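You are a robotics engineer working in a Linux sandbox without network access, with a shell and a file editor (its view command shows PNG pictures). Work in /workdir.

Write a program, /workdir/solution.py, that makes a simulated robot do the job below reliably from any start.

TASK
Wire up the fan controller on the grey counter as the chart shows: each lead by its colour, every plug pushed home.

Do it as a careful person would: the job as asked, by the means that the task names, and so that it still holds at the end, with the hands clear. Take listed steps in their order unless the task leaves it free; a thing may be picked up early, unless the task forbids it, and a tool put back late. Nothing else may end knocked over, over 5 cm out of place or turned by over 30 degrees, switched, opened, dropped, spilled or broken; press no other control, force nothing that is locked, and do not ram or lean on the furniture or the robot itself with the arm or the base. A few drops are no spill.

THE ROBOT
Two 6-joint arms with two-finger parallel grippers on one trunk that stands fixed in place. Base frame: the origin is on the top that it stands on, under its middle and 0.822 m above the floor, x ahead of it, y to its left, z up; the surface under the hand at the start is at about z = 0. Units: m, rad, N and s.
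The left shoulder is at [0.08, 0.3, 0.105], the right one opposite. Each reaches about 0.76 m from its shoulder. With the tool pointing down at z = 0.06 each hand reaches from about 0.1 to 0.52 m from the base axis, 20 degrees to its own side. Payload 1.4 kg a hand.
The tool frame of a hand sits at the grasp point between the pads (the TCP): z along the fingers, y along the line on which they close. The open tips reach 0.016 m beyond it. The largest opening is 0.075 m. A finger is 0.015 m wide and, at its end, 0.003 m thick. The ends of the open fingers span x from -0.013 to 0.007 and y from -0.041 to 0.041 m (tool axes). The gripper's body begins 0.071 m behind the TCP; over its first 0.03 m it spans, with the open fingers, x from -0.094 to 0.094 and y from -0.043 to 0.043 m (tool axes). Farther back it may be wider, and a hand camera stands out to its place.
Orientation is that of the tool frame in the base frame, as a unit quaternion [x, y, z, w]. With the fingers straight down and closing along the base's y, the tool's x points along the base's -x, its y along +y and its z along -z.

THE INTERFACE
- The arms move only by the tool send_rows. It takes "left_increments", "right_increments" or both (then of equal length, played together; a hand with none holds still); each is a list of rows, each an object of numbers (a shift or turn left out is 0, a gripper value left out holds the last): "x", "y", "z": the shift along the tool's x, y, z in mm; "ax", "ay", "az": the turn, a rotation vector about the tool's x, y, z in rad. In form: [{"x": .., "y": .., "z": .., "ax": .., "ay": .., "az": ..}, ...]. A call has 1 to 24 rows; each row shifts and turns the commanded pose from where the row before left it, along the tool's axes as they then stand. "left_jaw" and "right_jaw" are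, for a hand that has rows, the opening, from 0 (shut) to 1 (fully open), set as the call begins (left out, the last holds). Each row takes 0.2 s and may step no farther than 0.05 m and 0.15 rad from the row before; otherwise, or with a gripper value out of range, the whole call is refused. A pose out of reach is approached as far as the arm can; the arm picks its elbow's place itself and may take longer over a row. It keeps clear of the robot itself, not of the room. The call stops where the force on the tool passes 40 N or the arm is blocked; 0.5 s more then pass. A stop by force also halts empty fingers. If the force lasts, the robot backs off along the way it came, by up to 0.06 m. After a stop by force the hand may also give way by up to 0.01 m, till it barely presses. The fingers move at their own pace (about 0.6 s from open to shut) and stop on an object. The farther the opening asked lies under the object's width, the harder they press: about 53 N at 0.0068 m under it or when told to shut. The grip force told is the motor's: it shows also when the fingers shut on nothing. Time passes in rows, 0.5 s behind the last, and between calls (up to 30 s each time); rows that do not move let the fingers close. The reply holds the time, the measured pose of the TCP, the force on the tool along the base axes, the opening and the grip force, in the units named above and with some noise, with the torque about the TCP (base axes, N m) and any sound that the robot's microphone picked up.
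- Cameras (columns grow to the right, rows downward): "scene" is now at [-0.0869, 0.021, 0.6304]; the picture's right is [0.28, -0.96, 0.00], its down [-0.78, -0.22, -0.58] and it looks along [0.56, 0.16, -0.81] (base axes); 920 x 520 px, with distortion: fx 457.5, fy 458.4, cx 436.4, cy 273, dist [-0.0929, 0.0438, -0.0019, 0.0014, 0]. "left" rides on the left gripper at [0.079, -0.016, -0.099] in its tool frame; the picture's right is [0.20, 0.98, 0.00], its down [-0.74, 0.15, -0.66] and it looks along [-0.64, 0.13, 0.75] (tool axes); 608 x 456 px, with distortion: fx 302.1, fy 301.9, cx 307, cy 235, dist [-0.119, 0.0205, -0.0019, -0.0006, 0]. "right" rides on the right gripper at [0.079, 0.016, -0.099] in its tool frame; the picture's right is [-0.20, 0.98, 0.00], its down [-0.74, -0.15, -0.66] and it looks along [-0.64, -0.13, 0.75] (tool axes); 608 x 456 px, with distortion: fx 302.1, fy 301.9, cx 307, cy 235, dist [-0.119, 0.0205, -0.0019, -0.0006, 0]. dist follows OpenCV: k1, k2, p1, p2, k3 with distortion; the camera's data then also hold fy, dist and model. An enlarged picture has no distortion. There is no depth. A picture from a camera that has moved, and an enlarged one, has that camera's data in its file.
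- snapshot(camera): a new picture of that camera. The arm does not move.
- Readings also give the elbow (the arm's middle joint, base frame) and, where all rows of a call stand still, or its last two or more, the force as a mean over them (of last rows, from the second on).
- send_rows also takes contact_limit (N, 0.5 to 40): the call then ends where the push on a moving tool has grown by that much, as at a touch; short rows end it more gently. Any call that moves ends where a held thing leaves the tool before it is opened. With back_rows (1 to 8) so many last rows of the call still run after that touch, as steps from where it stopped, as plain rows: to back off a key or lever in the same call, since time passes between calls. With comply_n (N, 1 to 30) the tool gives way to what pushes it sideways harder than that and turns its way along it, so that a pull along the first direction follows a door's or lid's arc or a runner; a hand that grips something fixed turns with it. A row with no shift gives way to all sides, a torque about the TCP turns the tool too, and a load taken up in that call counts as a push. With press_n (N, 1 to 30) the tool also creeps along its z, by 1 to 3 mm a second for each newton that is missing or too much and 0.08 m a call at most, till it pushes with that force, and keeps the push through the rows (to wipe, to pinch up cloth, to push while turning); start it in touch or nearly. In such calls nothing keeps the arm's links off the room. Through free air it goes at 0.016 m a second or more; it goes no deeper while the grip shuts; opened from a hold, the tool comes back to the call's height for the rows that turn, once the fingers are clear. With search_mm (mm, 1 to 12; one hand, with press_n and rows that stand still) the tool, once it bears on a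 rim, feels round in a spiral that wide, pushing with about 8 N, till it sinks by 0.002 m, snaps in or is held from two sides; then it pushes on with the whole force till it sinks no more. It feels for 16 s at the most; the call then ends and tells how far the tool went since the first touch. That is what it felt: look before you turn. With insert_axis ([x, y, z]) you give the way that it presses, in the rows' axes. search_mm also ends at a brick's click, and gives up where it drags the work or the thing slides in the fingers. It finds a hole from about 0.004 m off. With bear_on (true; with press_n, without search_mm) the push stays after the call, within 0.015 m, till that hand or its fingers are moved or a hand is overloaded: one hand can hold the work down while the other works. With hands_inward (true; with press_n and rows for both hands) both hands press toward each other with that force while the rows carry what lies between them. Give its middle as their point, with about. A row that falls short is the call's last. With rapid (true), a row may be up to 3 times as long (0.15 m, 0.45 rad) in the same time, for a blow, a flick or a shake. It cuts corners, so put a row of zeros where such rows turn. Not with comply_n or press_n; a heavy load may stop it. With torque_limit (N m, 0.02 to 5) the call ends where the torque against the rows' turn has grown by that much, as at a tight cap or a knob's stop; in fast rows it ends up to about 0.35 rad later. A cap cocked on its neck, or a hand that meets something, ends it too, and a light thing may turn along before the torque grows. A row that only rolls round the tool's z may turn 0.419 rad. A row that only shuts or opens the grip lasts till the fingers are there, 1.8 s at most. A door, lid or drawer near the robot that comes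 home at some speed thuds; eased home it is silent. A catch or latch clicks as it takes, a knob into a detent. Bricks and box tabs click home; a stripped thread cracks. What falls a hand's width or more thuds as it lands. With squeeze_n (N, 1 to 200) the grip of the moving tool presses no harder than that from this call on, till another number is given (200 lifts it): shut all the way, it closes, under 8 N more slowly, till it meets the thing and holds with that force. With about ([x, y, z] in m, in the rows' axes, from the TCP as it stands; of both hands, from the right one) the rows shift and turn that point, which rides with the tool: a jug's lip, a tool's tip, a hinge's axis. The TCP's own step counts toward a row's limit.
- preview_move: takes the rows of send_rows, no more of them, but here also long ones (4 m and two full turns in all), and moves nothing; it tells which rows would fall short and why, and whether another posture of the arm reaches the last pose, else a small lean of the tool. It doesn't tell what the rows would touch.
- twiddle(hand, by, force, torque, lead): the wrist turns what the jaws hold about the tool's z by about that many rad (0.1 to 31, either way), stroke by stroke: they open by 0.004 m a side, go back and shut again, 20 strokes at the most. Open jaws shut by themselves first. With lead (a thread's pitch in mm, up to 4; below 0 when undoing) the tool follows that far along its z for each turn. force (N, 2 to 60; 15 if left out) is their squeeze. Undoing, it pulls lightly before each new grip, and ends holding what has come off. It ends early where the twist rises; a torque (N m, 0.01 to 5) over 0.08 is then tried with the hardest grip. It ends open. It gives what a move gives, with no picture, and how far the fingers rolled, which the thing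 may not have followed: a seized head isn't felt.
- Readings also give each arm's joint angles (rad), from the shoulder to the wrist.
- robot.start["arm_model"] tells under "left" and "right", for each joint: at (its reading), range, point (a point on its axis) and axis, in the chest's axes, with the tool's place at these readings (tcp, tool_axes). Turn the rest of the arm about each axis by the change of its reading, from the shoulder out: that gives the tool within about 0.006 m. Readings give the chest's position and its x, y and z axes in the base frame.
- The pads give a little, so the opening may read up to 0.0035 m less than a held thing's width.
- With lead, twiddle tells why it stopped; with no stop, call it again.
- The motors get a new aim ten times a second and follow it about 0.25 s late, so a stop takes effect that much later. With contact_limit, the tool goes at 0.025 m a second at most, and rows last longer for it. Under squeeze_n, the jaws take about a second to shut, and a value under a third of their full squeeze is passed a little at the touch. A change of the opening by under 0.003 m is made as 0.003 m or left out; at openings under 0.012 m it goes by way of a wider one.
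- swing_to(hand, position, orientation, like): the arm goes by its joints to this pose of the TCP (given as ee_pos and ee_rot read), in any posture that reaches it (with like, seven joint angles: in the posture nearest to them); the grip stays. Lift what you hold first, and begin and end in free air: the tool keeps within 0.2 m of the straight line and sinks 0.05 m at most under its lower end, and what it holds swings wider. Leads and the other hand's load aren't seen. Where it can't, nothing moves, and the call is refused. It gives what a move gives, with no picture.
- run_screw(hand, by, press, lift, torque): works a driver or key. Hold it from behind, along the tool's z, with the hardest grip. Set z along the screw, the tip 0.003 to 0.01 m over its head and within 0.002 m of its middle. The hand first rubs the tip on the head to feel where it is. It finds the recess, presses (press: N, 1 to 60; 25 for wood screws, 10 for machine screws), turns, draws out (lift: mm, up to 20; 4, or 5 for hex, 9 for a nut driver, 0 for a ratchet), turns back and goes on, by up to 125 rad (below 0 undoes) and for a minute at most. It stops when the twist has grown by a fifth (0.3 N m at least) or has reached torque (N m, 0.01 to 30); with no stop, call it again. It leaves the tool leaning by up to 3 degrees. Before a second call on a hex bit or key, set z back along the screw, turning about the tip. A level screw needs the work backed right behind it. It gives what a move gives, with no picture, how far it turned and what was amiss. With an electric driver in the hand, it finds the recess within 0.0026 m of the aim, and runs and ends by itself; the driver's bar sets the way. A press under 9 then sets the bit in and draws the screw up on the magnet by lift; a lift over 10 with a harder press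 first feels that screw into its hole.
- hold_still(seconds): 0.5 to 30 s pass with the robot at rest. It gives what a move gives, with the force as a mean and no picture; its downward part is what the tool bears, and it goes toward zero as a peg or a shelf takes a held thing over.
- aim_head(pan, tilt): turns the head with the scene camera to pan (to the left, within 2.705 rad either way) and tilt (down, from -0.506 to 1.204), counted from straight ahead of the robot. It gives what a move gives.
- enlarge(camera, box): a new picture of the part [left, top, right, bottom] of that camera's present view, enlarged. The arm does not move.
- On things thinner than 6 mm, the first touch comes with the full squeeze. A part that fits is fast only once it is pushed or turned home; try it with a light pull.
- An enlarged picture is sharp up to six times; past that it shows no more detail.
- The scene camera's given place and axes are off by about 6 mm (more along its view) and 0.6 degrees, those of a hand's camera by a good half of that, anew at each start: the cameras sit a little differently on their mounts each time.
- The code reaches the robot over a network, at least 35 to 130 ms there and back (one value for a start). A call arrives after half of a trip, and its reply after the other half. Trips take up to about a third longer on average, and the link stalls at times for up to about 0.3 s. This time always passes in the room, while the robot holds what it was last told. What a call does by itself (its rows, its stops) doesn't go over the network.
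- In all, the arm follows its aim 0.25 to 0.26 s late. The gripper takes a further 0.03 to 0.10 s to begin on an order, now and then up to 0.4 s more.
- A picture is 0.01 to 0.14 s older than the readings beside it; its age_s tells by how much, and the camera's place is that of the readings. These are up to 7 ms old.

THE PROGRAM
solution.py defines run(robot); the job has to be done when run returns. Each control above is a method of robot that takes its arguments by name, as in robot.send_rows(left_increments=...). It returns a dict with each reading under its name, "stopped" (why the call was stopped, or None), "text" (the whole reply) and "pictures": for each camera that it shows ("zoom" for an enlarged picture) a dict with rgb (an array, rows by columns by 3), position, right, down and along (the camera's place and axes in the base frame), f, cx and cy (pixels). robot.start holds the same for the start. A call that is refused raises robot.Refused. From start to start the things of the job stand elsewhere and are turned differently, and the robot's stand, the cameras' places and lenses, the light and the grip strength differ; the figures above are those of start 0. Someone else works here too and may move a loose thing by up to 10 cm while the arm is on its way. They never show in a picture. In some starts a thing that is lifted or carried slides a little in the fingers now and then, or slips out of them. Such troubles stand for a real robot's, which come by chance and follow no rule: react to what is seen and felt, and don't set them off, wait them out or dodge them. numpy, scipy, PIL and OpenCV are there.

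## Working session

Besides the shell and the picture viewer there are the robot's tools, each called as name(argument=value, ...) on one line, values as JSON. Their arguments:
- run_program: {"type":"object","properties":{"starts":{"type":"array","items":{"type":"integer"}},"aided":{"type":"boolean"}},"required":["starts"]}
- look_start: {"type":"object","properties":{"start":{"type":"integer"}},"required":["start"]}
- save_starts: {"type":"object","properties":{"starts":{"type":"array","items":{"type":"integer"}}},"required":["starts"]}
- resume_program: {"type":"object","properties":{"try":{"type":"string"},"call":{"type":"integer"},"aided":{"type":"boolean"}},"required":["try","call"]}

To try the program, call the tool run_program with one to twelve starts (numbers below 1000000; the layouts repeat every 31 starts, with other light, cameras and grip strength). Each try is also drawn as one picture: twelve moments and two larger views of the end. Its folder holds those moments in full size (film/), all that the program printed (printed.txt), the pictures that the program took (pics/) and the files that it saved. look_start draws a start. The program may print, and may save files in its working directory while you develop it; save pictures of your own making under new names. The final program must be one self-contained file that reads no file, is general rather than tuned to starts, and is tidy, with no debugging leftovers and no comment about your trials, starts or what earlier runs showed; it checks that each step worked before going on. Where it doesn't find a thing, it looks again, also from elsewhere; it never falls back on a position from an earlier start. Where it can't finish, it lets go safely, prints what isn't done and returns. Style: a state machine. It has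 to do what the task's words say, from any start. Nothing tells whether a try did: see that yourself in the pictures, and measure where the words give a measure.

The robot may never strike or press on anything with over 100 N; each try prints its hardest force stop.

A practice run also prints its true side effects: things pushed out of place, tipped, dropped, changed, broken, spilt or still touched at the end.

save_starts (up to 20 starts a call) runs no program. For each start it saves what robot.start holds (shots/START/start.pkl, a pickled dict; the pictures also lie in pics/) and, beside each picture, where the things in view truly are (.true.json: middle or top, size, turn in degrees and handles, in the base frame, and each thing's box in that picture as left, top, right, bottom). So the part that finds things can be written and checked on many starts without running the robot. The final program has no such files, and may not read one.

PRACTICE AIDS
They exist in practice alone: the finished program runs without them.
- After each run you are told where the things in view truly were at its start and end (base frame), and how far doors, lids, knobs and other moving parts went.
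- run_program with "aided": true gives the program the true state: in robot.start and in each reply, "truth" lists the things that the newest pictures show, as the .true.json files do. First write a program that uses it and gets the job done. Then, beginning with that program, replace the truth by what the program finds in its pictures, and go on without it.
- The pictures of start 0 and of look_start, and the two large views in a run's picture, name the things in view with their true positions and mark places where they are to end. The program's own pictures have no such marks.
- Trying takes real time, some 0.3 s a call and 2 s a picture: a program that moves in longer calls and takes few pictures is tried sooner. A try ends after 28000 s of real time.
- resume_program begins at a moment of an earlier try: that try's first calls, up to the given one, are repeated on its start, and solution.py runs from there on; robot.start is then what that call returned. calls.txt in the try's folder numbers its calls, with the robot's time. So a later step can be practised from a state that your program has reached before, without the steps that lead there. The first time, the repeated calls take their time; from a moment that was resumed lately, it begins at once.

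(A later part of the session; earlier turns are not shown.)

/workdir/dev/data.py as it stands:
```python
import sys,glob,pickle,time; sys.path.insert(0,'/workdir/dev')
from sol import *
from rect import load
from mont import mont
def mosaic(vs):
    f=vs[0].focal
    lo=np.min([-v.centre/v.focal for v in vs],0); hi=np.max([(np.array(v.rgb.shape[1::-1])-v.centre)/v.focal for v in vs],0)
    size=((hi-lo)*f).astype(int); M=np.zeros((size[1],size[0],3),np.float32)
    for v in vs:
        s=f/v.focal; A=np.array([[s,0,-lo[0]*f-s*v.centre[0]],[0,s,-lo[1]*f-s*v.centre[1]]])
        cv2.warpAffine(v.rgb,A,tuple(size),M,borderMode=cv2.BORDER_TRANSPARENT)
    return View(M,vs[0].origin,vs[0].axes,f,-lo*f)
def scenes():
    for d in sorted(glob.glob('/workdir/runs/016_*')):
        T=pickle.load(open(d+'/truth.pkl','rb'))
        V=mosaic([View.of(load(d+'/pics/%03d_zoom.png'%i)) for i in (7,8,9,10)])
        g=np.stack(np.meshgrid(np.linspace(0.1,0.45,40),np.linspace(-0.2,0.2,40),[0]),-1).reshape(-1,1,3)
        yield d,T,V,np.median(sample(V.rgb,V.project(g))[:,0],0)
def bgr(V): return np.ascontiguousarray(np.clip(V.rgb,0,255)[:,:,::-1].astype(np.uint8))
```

```bash
cd /workdir && cat dev/parts/40_world.py; cat dev/sum.sh; sh dev/sum.sh 066_start149
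```

```text
# --------------------------------------------------------------------------- the counter

@dataclass
class Grip:
    """A hand's way to take a plug: tilted along it, rolled round it, the pin toward the camera's side unless flipped."""
    hand: str
    tilt: float
    roll: float = 0.0
    flipped: bool = False


class Plug:
    """A loose plug: the middle of its body, where its pin points and how far that dips."""
    radius, pinch = RADIUS, REACH - BODY / 2

    def __init__(self, centre, axis, score=1.0):
        self.centre, self.heading, self.score = centre, bearing(axis), score
        self.dip = np.arcsin(-axis[2]) if axis[2] < -0.42 else 0.0
        self.axis = direction(self.heading, -self.dip)

    def grasp(self, grip):
        """The tool pose that takes it, with the fingers' ends down on what it lies on."""
        axes = tool_axes(self.heading + np.pi * grip.flipped, grip.tilt)
        axes = Rotation.from_rotvec(grip.roll * direction(self.heading)).as_matrix() @ axes
        pinch = self.centre - self.axis * (0 if grip.flipped else self.pinch)
        lowest = ((FINGER_ENDS - PINCH) @ axes[2]).min()
        return pinch - axes @ PINCH - (0 if self.dip else lowest + self.radius) * UP, axes


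class Cable(Plug):
    """A straight piece of a lead's cable, by which a plug that the fingers cannot get round is drawn into the open."""
    radius, pinch = CABLE_RADIUS, 0

    def carried(self, plug, rest):
        """Where it goes as that plug goes to rest."""
        turn = about(2, rest.heading - plug.heading)
        centre = rest.centre + turn @ (self.centre - plug.centre)
        return Cable(np.array([*centre[:2], self.radius]), turn @ self.axis)


class Counter:
    """What the scene camera knows: the devices, the seated plugs and the loose leads."""

    def __init__(self, robot):
        self.robot = robot
        self.origin = self.axes = self.view = self.grey = self.lens = None
        self.fixed_colours, self.maps, self.seated = {}, {}, {}

    def to_base(self, points):
        return self.origin + np.asarray(points, float) @ self.axes.T

    def to_panel(self, points):
        return (np.asarray(points, float) - self.origin) @ self.axes

    def socket(self, name):
        return self.to_base([*SOCKETS[name], TOP])

    def walls(self):
        """Points along the upper edges of the cases, each with the direction into its wall."""
        for x0, x1, y0, y1, top in CASES:
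            for x in np.linspace(x0 + 0.019, x1 - 0.019, 3):
                yield self.to_base([x, y0, top]), self.axes[:, 1]
                yield self.to_base([x, y1, top]), -self.axes[:, 1]
            for y in np.linspace(y0 + 0.019, y1 - 0.019, int((y1 - y0) / 0.024)):
                yield self.to_base([x1, y, top]), -self.axes[:, 0]

    def aim(self, pan, tilt):
        self.robot.aim_head(pan=pan, tilt=tilt)
        self.lens = View.of(self.robot.snapshot(camera="scene")["pictures"]["scene"])

    def photograph(self):
        """Takes a sharp picture of the working area."""
        corners = self.lens.project([[0.05, 0.62, 0], [0.6, 0.62, TOP], [0.6, -0.36, TOP], [0.05, -0.25, 0]])
        low, high = np.maximum(corners.min(axis=0), 0), np.minimum(corners.max(axis=0), self.lens.rgb.shape[1::-1])
        self.view = mosaic(self.robot, "scene", low, high)
        bare = lattice(np.linspace(0.1, 0.45, 40), np.linspace(-0.2, 0.2, 40), [0])
        self.grey = np.median(sample(self.view.rgb, self.view.project(bare)), axis=0)
        self.maps = {}

    def find_devices(self):
        self.photograph()
        place, turn, score = fit_panel(self.view)
        if score < 0.45:
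            return False
        self.origin, self.axes = np.array([*place, 0]), about(2, turn)
        devices = self.cover(np.vstack([CASES, TABS, BACKDROP]), 0.004)
        for colour in PIN_LENGTH:
            fixed = (devices & (self.view.colour_map(colour, self.grey) > 0.3)).astype(np.uint8)
            for hand, radius in (("left", 0.04), ("right", 0.06)) if colour == "white" else ():
                for point in link_points(hand, PARK[hand]):
                    cv2.circle(fixed, self.view.project(point).astype(int).tolist(), int(radius * self.view.scale(point)), 1, -1)
            self.fixed_colours[colour] = cv2.dilate(fixed, np.ones((3, 3), np.uint8)) > 0
        return True

    def cover(self, blocks, margin):
        """The pixels of the scene picture that show these blocks."""
        image = np.zeros(self.view.rgb.shape[:2], np.uint8)
        for x0, x1, y0, y1, top in blocks:
            corners = list(product((x0 - margin, x1 + margin), (y0 - margin, y1 + margin), (0, top + margin)))
            cv2.fillConvexPoly(image, cv2.convexHull(self.view.project(self.to_base(corners)).astype(np.int32)), 1)
        return image > 0

    def colour_map(self, colour):
        if colour not in self.maps:
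            self.maps[colour] = self.view.colour_map(colour, self.grey) * ~self.fixed_colours[colour]
        return self.maps[colour]

    def resting_place(self, view, pixel):
        """Where the sight line through a pixel first comes within a plug's radius of the counter or a case."""
        points = np.array([view.at_height(pixel, height) for height in np.linspace(TOP + 0.006, 0.006, 21)])
        meets = block_distance(self.to_panel(points), CASES) < 0.0062
        point = points[meets.argmax() if meets.any() else -1]
        on_counter = 0 < point[0] < self.origin[0] + 0.27 and -0.45 < point[1] < 0.68
        return point if on_counter and block_distance(point, ROBOT_FEET) > 0 else None

    def sight_margin(self, camera, points):
        """How far the lines from a camera to these points on the counter pass from the upper edges of the cases."""
        rays = camera - points
        return block_distance(self.to_panel(points + rays * (TOP - 0.002 - points[..., 2:]) / rays[..., 2:]), CASES)

    def in_sight(self, points):
        """Which of these points on the counter the scene camera sees past the cases and the parked arms."""
        links = np.vstack([link_points(hand, PARK[hand]) for hand in SIDE]) - self.view.origin
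        passing = norm(np.cross(unit(points - self.view.origin)[:, None], links), axis=2).min(axis=1)
        return (passing > 0.055) & (self.sight_margin(self.view.origin, points) > 0.02)

    def in_the_open(self, plug):
        """Whether a plug lies well in front of the controller, where no arch will hang and no case is in the way."""
        return self.to_panel(plug.centre)[0] < -0.075

    def loose_plugs(self, colour, view, mask, grey):
        """The plugs of that colour that are in no socket, judged by their outline and their edges; the likeliest first."""
        standing = [view.project(self.socket(name) + BODY / 2 * UP)
                    for name, seated in self.seated.items() if seated == colour]
        plugs = []
        for outline, centre, axis in find_plugs(view, mask, lambda pixel: self.resting_place(view, pixel))[:6]:
            if all(norm(view.project(centre) - pixel) > 0.024 * view.scale(centre) for pixel in standing):
                part = view.around(centre, int(0.06 * view.scale(centre)))
                centre, axis, score = fit_loose_plug(part, part.colour_map(colour, grey, True), colour,
                                                     centre, axis, 0.006, 0.3, 0.003)
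                plugs.append(Plug(centre, axis, (outline + score) / 2))
        plugs.sort(key=lambda plug: -plug.score)
        return [plug for plug in plugs[:3] if plug.score > max(plugs[0].score - 0.15, 0.62)]

    def cable(self, colour):
        """The pieces of that lead's cable that lie on the open counter."""
        pieces = find_cable(self.view, self.colour_map(colour), self.to_base([-0.05, 0, 0]), 0.5)
        return [Cable(centre, axis) for centre, axis in pieces
                if (place := self.resting_place(self.view, self.view.project(centre))) is not None and place[2] < 0.008]

    def looks_empty(self, name):
        """Whether a socket that had its plug shows its dark hole in its bright ring again, with no plug over it."""
        middles = self.socket(name) + lattice(*[np.linspace(-0.004, 0.004, 9)] * 2, [0])
        rings = ring_points(middles, np.zeros((len(middles), 2)), 0.006, 16)
        holes, rings = (sample(self.view.rgb, self.view.project(points)) for points in (middles, rings))
        body = self.view.project(self.socket(name) + lattice([0], [-0.002, 0.002], np.linspace(0.01, 0.025, 6)))
        return ((rings.min(axis=(1, 2)) / (holes.max(axis=1) + 10)).max() > 1.55
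                and sample(self.colour_map(self.seated[name]), body).mean() < 0.4)

    def clutter(self, colours):
        """A function that gives the distance of points on the counter from the nearest of these leads."""
        xs, ys = np.arange(-0.05, 0.65, 0.002), np.arange(-0.5, 0.75, 0.002)
        pixels = self.view.project(np.stack(np.broadcast_arrays(xs[:, None], ys, 0.003), axis=-1))
        leads = sample(np.max([self.colour_map(colour) for colour in colours], axis=0), pixels) > 0.6
        distance = cv2.distanceTransform((~leads).astype(np.uint8), cv2.DIST_L2, 3) * 0.002
        return lambda points: sample(distance, (points[:, 1::-1] - [ys[0], xs[0]]) / 0.002)

    def clearance(self, place, axes, opening=PICK_OPENING, tip=PINCH):
        """The distance of the hand, and of the tip of what it holds, from devices, seated plugs and the robot's feet."""
        centres, radii = hand_balls(place, axes, opening)
        centres, radii = np.vstack([centres, place + axes @ tip]), np.append(radii, 0.002)
        standing = [(x - 0.006, x + 0.006, y - 0.006, y + 0.006, TOP + 0.045) for x, y in map(SOCKETS.get, self.seated)]
        distance = np.minimum(block_distance(self.to_panel(centres), np.vstack([CASES, BACKDROP, *standing])),
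                              block_distance(centres, ROBOT_FEET))
        return (distance - radii).min()

    def arch_distance(self, points, finishing=None):
        """How far points are from the upright planes in which the finished leads arch, and one that is being finished."""
        distance = np.ones(len(points))
        for _, *ends in WIRING:
            if set(ends) <= {*self.seated, finishing}:
                start, end = (self.socket(name)[:2] for name in ends)
                part = np.clip((points[:, :2] - start) @ (end - start) / norm(end - start) ** 2, 0, 1)
                distance = np.minimum(distance, norm(points[:, :2] - start - part[:, None] * (end - start), axis=1))
        return distance

    def intrusion(self, place, axes, finishing=None):
        """How much of the hand (0 to 1) is among those arches; a lead that is pushed over stays bent."""
        centres, radii = hand_balls(place, axes, PICK_OPENING)
        return ramp(self.arch_distance(centres, finishing) - radii, 0.05, 0).mean()

    def route(self, hand, start, end, tip):
        """Postures from one to another, round the front of the finished leads and as low as clears everything."""
        def cost(corners):
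            poses = [forward(hand, joints) for joints in steps_through(corners, 8)]
            return sum(norm(place - before[0]) * (1 + 15 * self.intrusion(place, axes))
                       for before, (place, axes) in zip(poses, poses[1:]))

        front = [self.to_base([-0.13, y, 0.1]) for y in (-0.24, -0.1, 0.04, 0.18)]
        options = [[start, *(moved(hand, start + (end - start) * (index + 1) / (count + 1), place)
                             for index, place in enumerate(places)), end]
                   for count in range(3) for places in permutations(front, count)]
        level = steps_through(min((way for way in options if all(joints is not None for joints in way)), key=cost), 6)
        lowest = min(forward(hand, joints)[0][2] for joints in (start, end))
        for height in np.linspace(max(lowest, 0.08), 0.2, 6):
            way = [at_height(hand, joints, height) for joints in level]
            if all(self.clearance(*forward(hand, joints), tip=tip) > 0.025 for joints in way[1:-1]):
                break
        return [*way, end]
#!/bin/sh
# one line per attempt: sum.sh RUN [from to]
R=$(ls -d /workdir/runs/$1 | tail -1)
awk -v a=${2:-0} -v b=${3:-99999} '$1>=a && $1<=b' $R/log.txt | python3 -c "
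import sys,re
prev='';out='';held=''
for l in sys.stdin:
    w=l.split(); n=w[0]
    if re.search(r'  held \d',l): m=re.findall(r'-?[\d.]+',l.split('held')[1]); held='%.0f/%.0f/%.0f'%(float(m[1]),float(m[2]),float(m[4]))
    if '== pick' in l or '== tug' in l:
        m=re.search(r'(?:pick|tug) (\w+) (\w+) (\w+) (\w+) at \[(.*?)\] cost ([-\d.]+) tilt (\S+) roll (\S+) flip (\d)(.*)',l); p=[int(float(v)) for v in m[5].split()]
        rest=re.findall(r'-?\d+',m[10].replace('.',' '))
        out+='\n%s %s %s.%s %s (%d,%d) c%s t%s%s%s%s'%(n,m[1][:3],m[2][:3],m[3][:3],m[4][0].upper(),p[0],p[1],m[6],m[7],' r'+m[8] if m[8]!='0' else '',' F'*int(m[9]),' ->(%s,%s)@%s'%(rest[0],rest[1],rest[3]) if rest else '')+' TUG'*('== tug' in l)
    elif '== stand' in l: out+=' '+held
    elif '== withdraw' in l: out+=' w'
    elif '== carry' in l: out+=' c'
    elif '== search' in l: out+='\n%s search'%n
    elif '== release' in l: out+=' OK'
    elif '!!' in l: out+=' !'+l.split('!!')[1].replace('Setback','').replace(' the ',' ').strip()[:32]
    elif 'stopped in row' in l and 'force' in l: out+=' [stop%s]'%n
print(out)"

20 whi con.ALA R (376,-21) c0.26 t0 F ->(175,-50)@135
23 whi con.ALA R (430,-14) c0.32 t-14 F ->(150,-25)@150
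56 whi con.ALA R (415,-22) c0.31 t-14 F ->(150,-25)@150
93 red con.POW L (222,192) c1.12 t0 F ->(200,25)@-105
122 red con.POW R (193,25) c0.76 t2 23/2/84 21/3/46 !arm was stopped on its way
183 red con.POW R (420,-142) c0.94 t2 22/-2/79 22/0/45 23/-2/32 c OK
279 red bat.POW L (176,101) c0.86 t23 18/-7/64 !plug cannot be stood up in finge
330 red bat.POW L (200,222) c0.95 t13 19/-2/77 20/-4/47 20/-5/48 20/-4/47 20/-4/39 c OK
497 blu con.FAN L (159,363) c0.99 t23
499 blu con.FAN L (168,338) c1.25 t32 r-14 18/-5/59 23/-9/17 c OK
570 blu blo.FAN L (178,320) c1.96 t23 17/-8/63 !plug cannot be stood up in finge
619 blu blo.FAN L (153,169) c0.94 t13 18/-3/79 20/-6/56 22/-6/29 c OK
721 whi con.ALA L (162,-32) c0.92 t2 20/0/87 20/-2/47 21/-4/30 c OK
824 whi buz.ALA L (188,62) c0.99 t23 20/-4/65 20/-2/29 c OK
902 gre con.MEA L (191,34) c0.82 t13 17/-4/81 20/-8/43 23/-11/29 c OK
1004 gre hub.MEA L (209,177) c1.27 t2 22/-0/77 22/2/53 20/1/33 c OK
1109 yel con.PIT L (326,466) c1.00 t0 ->(200,375)@-105
1141 yel con.PIT L (367,439) c0.51 t32 20/-6/58 23/-6/26 c OK
1216 yel hub.PIT L (199,388) c0.88 t13 18/-2/78 21/-6/44 22/-7/30 c w OK
1339 ora bat.LIG L (313,157) c2.39 t14 F ->(175,-25)@-120
1373 ora bat.LIG L (334,350) c4.02 t-29 r-14 F ->(300,-75)@-75
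1375 ora bat.LIG L (334,350) c4.02 t-29 F ->(325,-75)@-75 !hand cannot get to lead
1385 ora bat.LIG R (180,-13) c0.89 t13 21/-2/84 22/-5/54 24/-6/34 c OK
1488 ora gri.LIG L (300,273) c3.41 t29 F ->(250,-75)@-165
1532 ora gri.LIG R (314,0) c1.27 t-29 ->(250,-75)@-135
1568 ora gri.LIG L (280,13) c1.32 t-29 ->(250,-75)@-149
1607 ora gri.LIG R (284,15) c1.47 t-29 ->(250,-75)@-149
1644 ora gri.LIG L (308,0) c1.45 t-29 ->(250,-75)@-149
1682 ora gri.LIG R (331,2) c1.27 t-29 ->(275,-100)@-120
1717 ora gri.LIG R (344,-7) c1.22 t-29 ->(350,-100)@-75
1751 ora gri.LIG R (340,-2) c1.54 t29 F ->(350,-100)@-59
1786 ora gri.LIG R (333,17) c1.44 t29 F ->(350,-100)@-59
1820 red con.POW R (317,94) c1.06 t32 r14 !plug is not where it was
1831 red con.POW R (321,95) c2.00 t23 r14 !plug is not where it was
1844 red con.POW R (321,93) c1.98 t32 !plug is not where it was
1855 red con.POW R (321,95) c2.44 t29 r14 F ->(350,-100)@-59 !plug is not where it was
1865 red con.POW L (334,90) c3.28 t29 r14 ->(275,-100)@-120
1871 red con.POW R (334,90) c2.51 t23 r14 !plug is not where it was
1884 search
1912 red con.POW L (401,70) c2.30 t14 ->(350,-100)@-120 TUG
1944 red con.POW R (395,-21) c0.66 t13 20/-3/80 !plug has left fingers
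1990 red con.POW R (300,39) c1.09 t-14 ->(275,-100)@-120
2028 ora gri.LIG L (319,-45) c1.21 t14 ->(250,-75)@-120
2031 ora gri.LIG L (319,-45) c1.20 t0 F ->(250,-75)@-120
2066 ora gri.LIG L (275,-28) c1.28 t0 F ->(250,-100)@-120
2105 red con.POW R (306,-77) c0.66 t23 23/-5/64 25/-5/32 c OK
2185 ora gri.LIG R (289,-32) c1.25 t-14 ->(275,-100)@-120
2221 ora gri.LIG R (304,-38) c1.23 t-14 ->(300,-125)@-105
2259 ora gri.LIG R (344,-53) c1.16 t-14 ->(325,-125)@-90
2295 ora gri.LIG R (320,-56) c1.20 t0 ->(275,-125)@-105
2330 ora gri.LIG L (314,-52) c1.44 t0 F ->(250,-100)@-120
2368 ora gri.LIG R (264,-33) c1.33 t0 ->(275,-150)@-105
```

```bash
cd /workdir && cat dev/g.py; ls runs/066_start149/dbg | grep scene | tr '\n' ' '; python dev/g.py 066_start149 400,100,1700,900 3 0.45 $(ls runs/066_start149/dbg | grep scene | sed -n '1,12p' | sed 's/ene.jpg//')
```

```text
"""g.py RUN x0,y0,x1,y1 cols scale file...  crops of dbg pictures"""
import sys,glob,cv2,numpy as np
R=sorted(glob.glob('/workdir/runs/%s'%sys.argv[1]))[-1]; x0,y0,x1,y1=map(int,sys.argv[2].split(',')); cols=int(sys.argv[3]); s=float(sys.argv[4]); ims=[]
for n in sys.argv[5:]:
    for f in sorted(glob.glob(R+'/dbg/%s*'%n))[:1]:
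        im=cv2.resize(cv2.imread(f)[y0:y1,x0:x1],None,fx=s,fy=s,interpolation=cv2.INTER_AREA if s<1 else cv2.INTER_CUBIC); cv2.putText(im,f.split('/')[-1][:9],(4,18),0,0.6,(255,255,0),2); ims.append(im)
ims+=[np.zeros_like(ims[0])]*(-len(ims)%cols)
cv2.imwrite('/workdir/view/m0.png',np.vstack([np.hstack(ims[i:i+cols]) for i in range(0,len(ims),cols)]))
0020_scene.jpg 0056_scene.jpg 0089_scene.jpg 0093_scene.jpg 0122_scene.jpg 0183_scene.jpg 0279_scene.jpg 0330_scene.jpg 0497_scene.jpg 0570_scene.jpg 0619_scene.jpg 0721_scene.jpg 0824_scene.jpg 0902_scene.jpg 1004_scene.jpg 1109_scene.jpg 1141_scene.jpg 1216_scene.jpg 1339_scene.jpg 1373_scene.jpg 1385_scene.jpg 1488_scene.jpg 1532_scene.jpg 1568_scene.jpg 1607_scene.jpg 1644_scene.jpg 1682_scene.jpg 1717_scene.jpg 1751_scene.jpg 1786_scene.jpg 1820_scene.jpg 1831_scene.jpg 1844_scene.jpg 1855_scene.jpg 1865_scene.jpg 1884_scene.jpg 1890_scene.jpg 1895_scene.jpg 1901_scene.jpg 1907_scene.jpg 1912_scene.jpg 1944_scene.jpg 1990_scene.jpg 2028_scene.jpg 2066_scene.jpg 2105_scene.jpg 2185_scene.jpg 2221_scene.jpg 2259_scene.jpg 2295_scene.jpg 2330_scene.jpg 2368_scene.jpg 
```

View /workdir/view/m0.png

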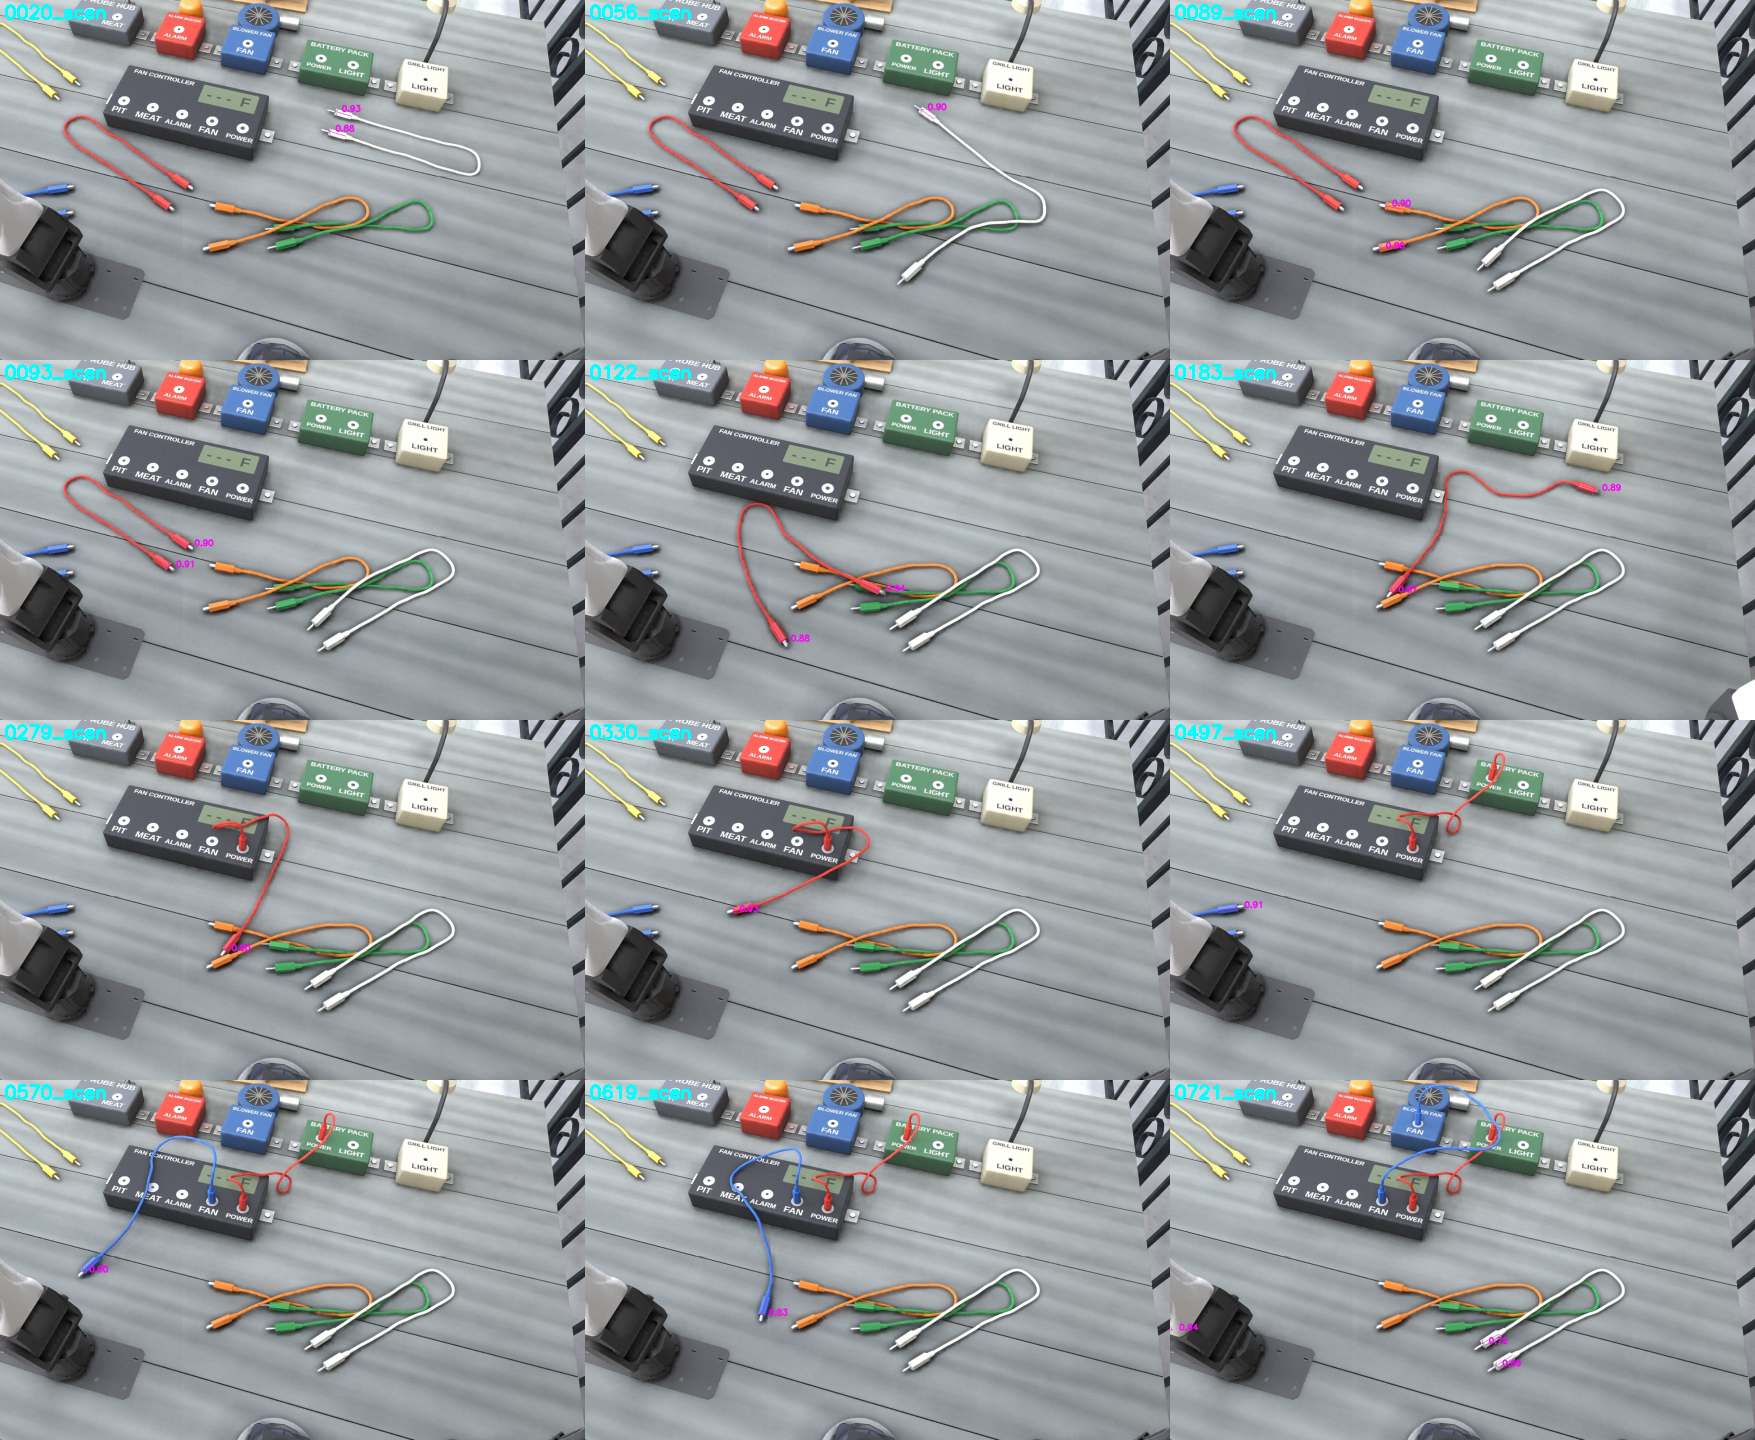

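```bash
cd /workdir && python dev/g.py 066_start149 300,50,1600,850 3 0.45 $(ls runs/066_start149/dbg | grep scene | sed -n '13,24p' | sed 's/ene.jpg//')
```

```text
(no output)
```

View /workdir/view/m0.png

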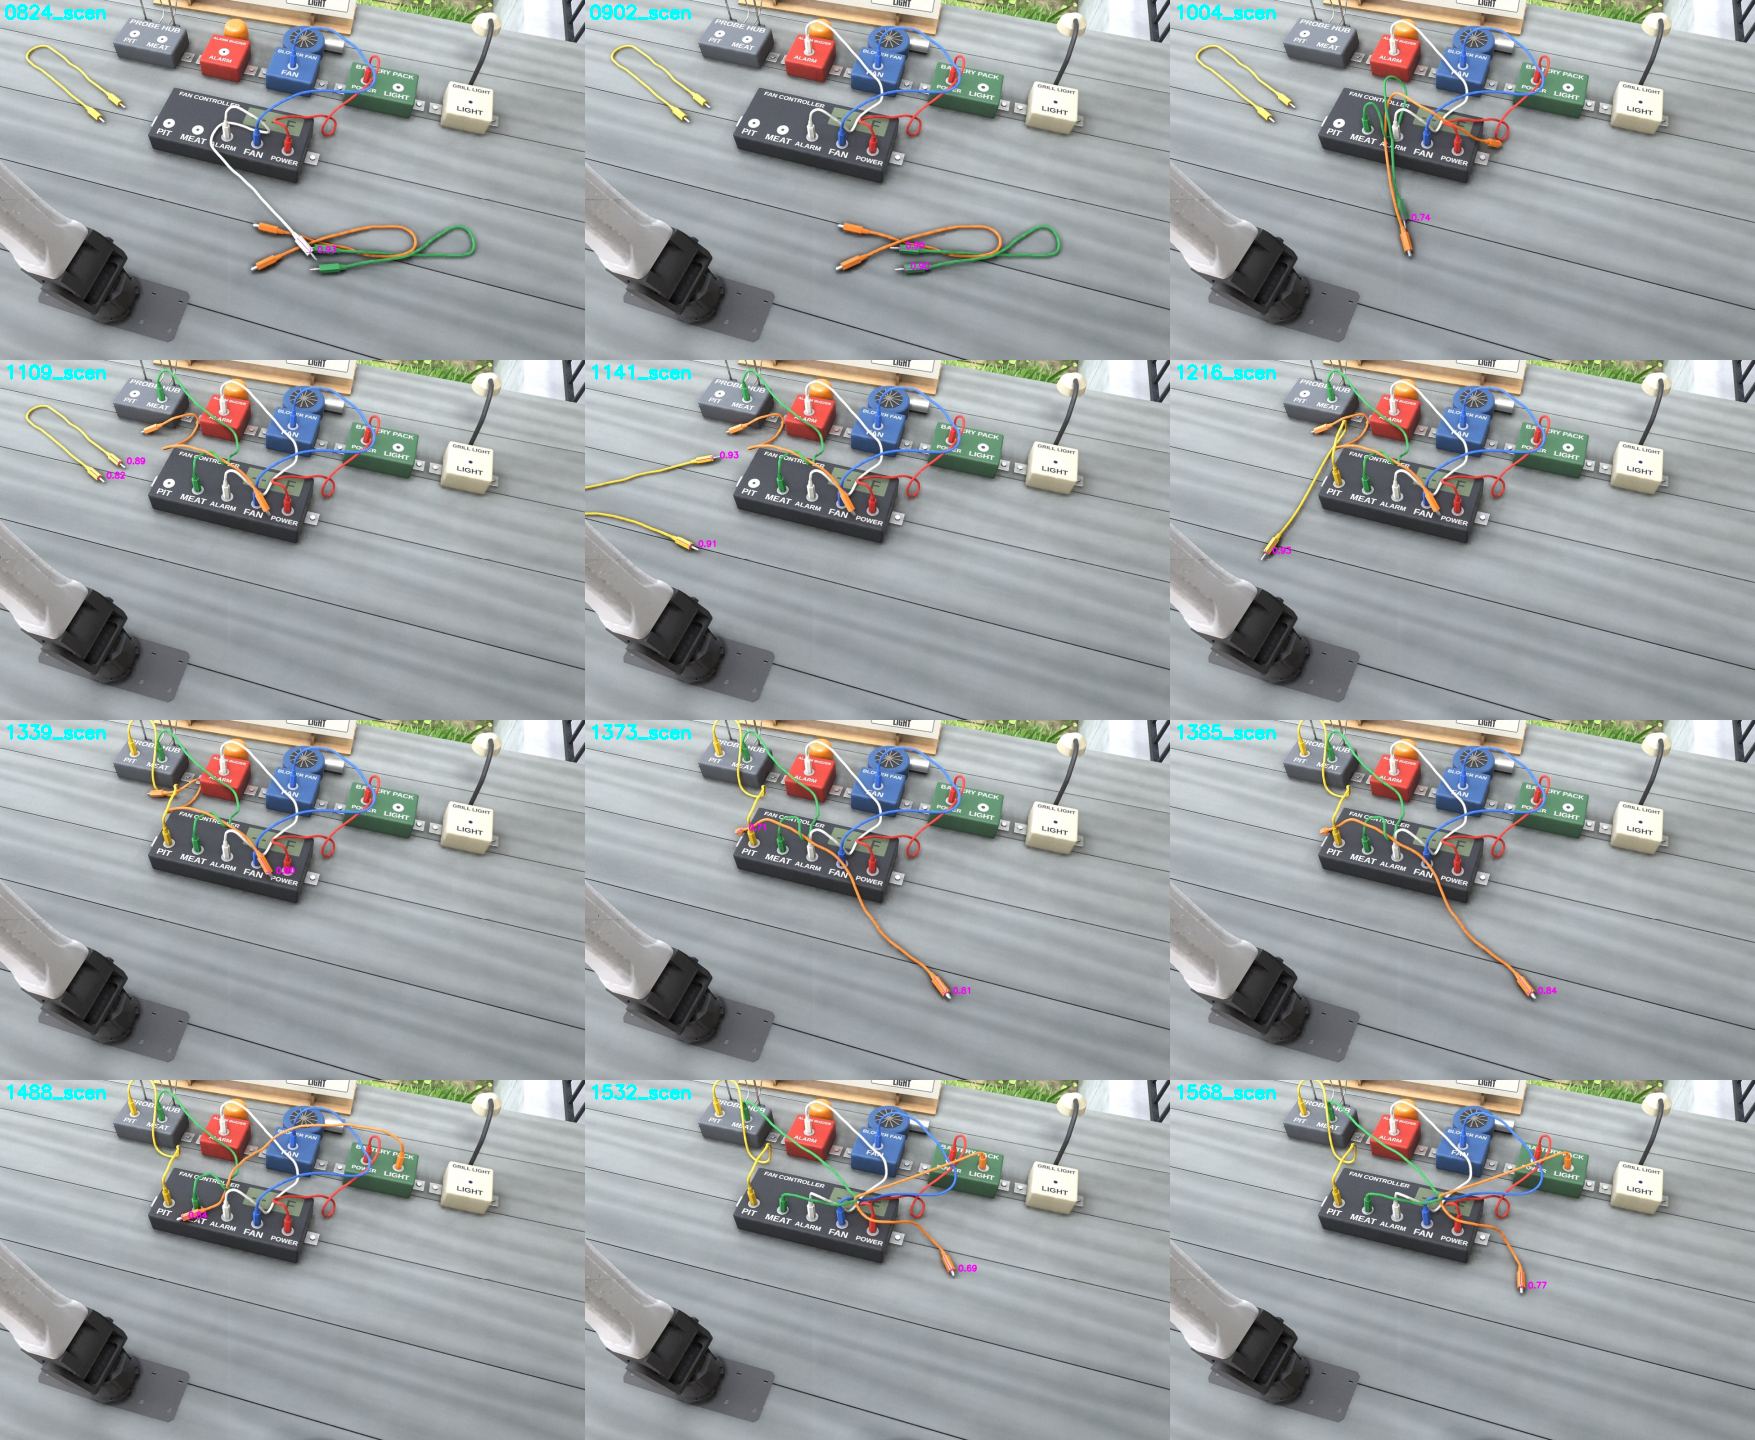

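```bash
cd /workdir; ls shots | tr '\n' ' '; ls shots/5 shots/5/pics; cat dev/fits.py | head -60
```

```text
0 1 10 11 12 13 14 15 16 17 18 19 2 20 21 22 23 24 25 26 27 28 29 3 30 31 32 33 4 5 6 62 63 7 8 9 shots/5:
pics
start.pkl

shots/5/pics:
000_left.json
000_left.png
000_left.true.json
000_right.json
000_right.png
000_right.true.json
000_scene.json
000_scene.png
000_scene.true.json
import sys; sys.path.insert(0,'/workdir/dev')
from data import *
np.set_printoptions(precision=2,suppress=True,linewidth=200)
def fit(run,n,tag='held'):
    f=glob.glob('/workdir/runs/%s/fits/%04d_%s.pkl'%(run,n,tag))[0]; return fitf(f)
def fitf(f):
    j,o,a,fo,c,grey,colour,(args,r)=pickle.load(open(f,'rb'))
    return View(cv2.imdecode(j,1)[:,:,::-1].astype(np.float32),o,a,fo,c),grey,colour,args,r
def draw(view,p,colour):
    im=bgr(view)
    A,B=[c[0] for c in ridge_points(view,*held_pose(p[None]),p[5:],(0,BODY))]
    for a,b in [*zip(A,B),*zip(A,A[1:]),*zip(B,B[1:])]: cv2.line(im,tuple((a*16).astype(int)),tuple((b*16).astype(int)),(255,0,255),1,cv2.LINE_AA,4)
    return im
def pic(run,call):
    d=sorted(glob.glob('/workdir/runs/%s'%run))[-1]
    ks=[int(l.split()[0]) for l in open(d+'/calls.txt') if l.split()[-1]=='enlarge']
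    fs=sorted(glob.glob(d+'/pics/*_zoom.png'),key=lambda f:int(f.split('/')[-1].split('_')[0]))
    return View.of(load(fs[ks.index(call)-len(ks)]))
class Un(pickle.Unpickler):
    def find_class(s,m,n): return type(n,(),{}) if m in('__main__','dbg') else super().find_class(m,n)
def counter_at(run,n):
    d=Un(open(glob.glob('/workdir/runs/%s/st/%d.pkl'%(run,n))[0],'rb')).load(); c=Counter(None); vars(c).update(d['counter'])
    (j,*cam),fixed=pickle.load(open(d['view'],'rb')); c.view=View(cv2.imdecode(j,1)[:,:,::-1].astype(np.float32),*cam)
    c.fixed_colours={k:np.unpackbits(v)[:s[0]*s[1]].reshape(s)>0 for k,(v,s) in fixed.items()}; c.maps={}
    return c,d
def crop(V,p,half=70):
    u=np.maximum(V.project(p).astype(int)-half,0); return View(V.rgb[u[1]:u[1]+2*half,u[0]:u[0]+2*half],V.origin,V.axes,V.focal,V.centre-u)
def job_at(run,n):
    class R: start=pickle.load(open('/workdir/shots/0/start.pkl','rb'))
    j=Job(R); j.counter,d=counter_at(run,n); vars(j).update(d['job'])
    for h,a in j.arms.items(): vars(a).update(d['arms'][h])
    j.arm=j.arms.get(d['hand']); return j
def pd(p): return '%.2f %s t%d r%d f%d %s'%(p.cost,p.grip.hand,np.degrees(p.grip.tilt),np.degrees(p.grip.roll),p.grip.flipped,(list((p.rest.centre[:2]*1000).round().astype(int).tolist()),int(np.degrees(p.rest.heading))) if p.rest else '')
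```

```bash
cd /workdir && cat > /tmp/m31.py <<'E'
import cv2,numpy as np,sys
ims=[]
for s in map(int,sys.argv[1:]):
    im=cv2.imread(f'/workdir/shots/{s}/pics/000_scene.png')[130:500,180:860]
    im=cv2.resize(im,None,fx=0.66,fy=0.66,interpolation=cv2.INTER_AREA); cv2.putText(im,str(s),(4,22),0,0.8,(255,255,0),2); ims.append(im)
cols=4
ims+=[np.zeros_like(ims[0])]*(-len(ims)%cols)
cv2.imwrite('/workdir/view/m0.png',np.vstack([np.hstack(ims[i:i+cols]) for i in range(0,len(ims),cols)]))
E
python /tmp/m31.py $(seq 0 30)
```

```text
(no output)
```

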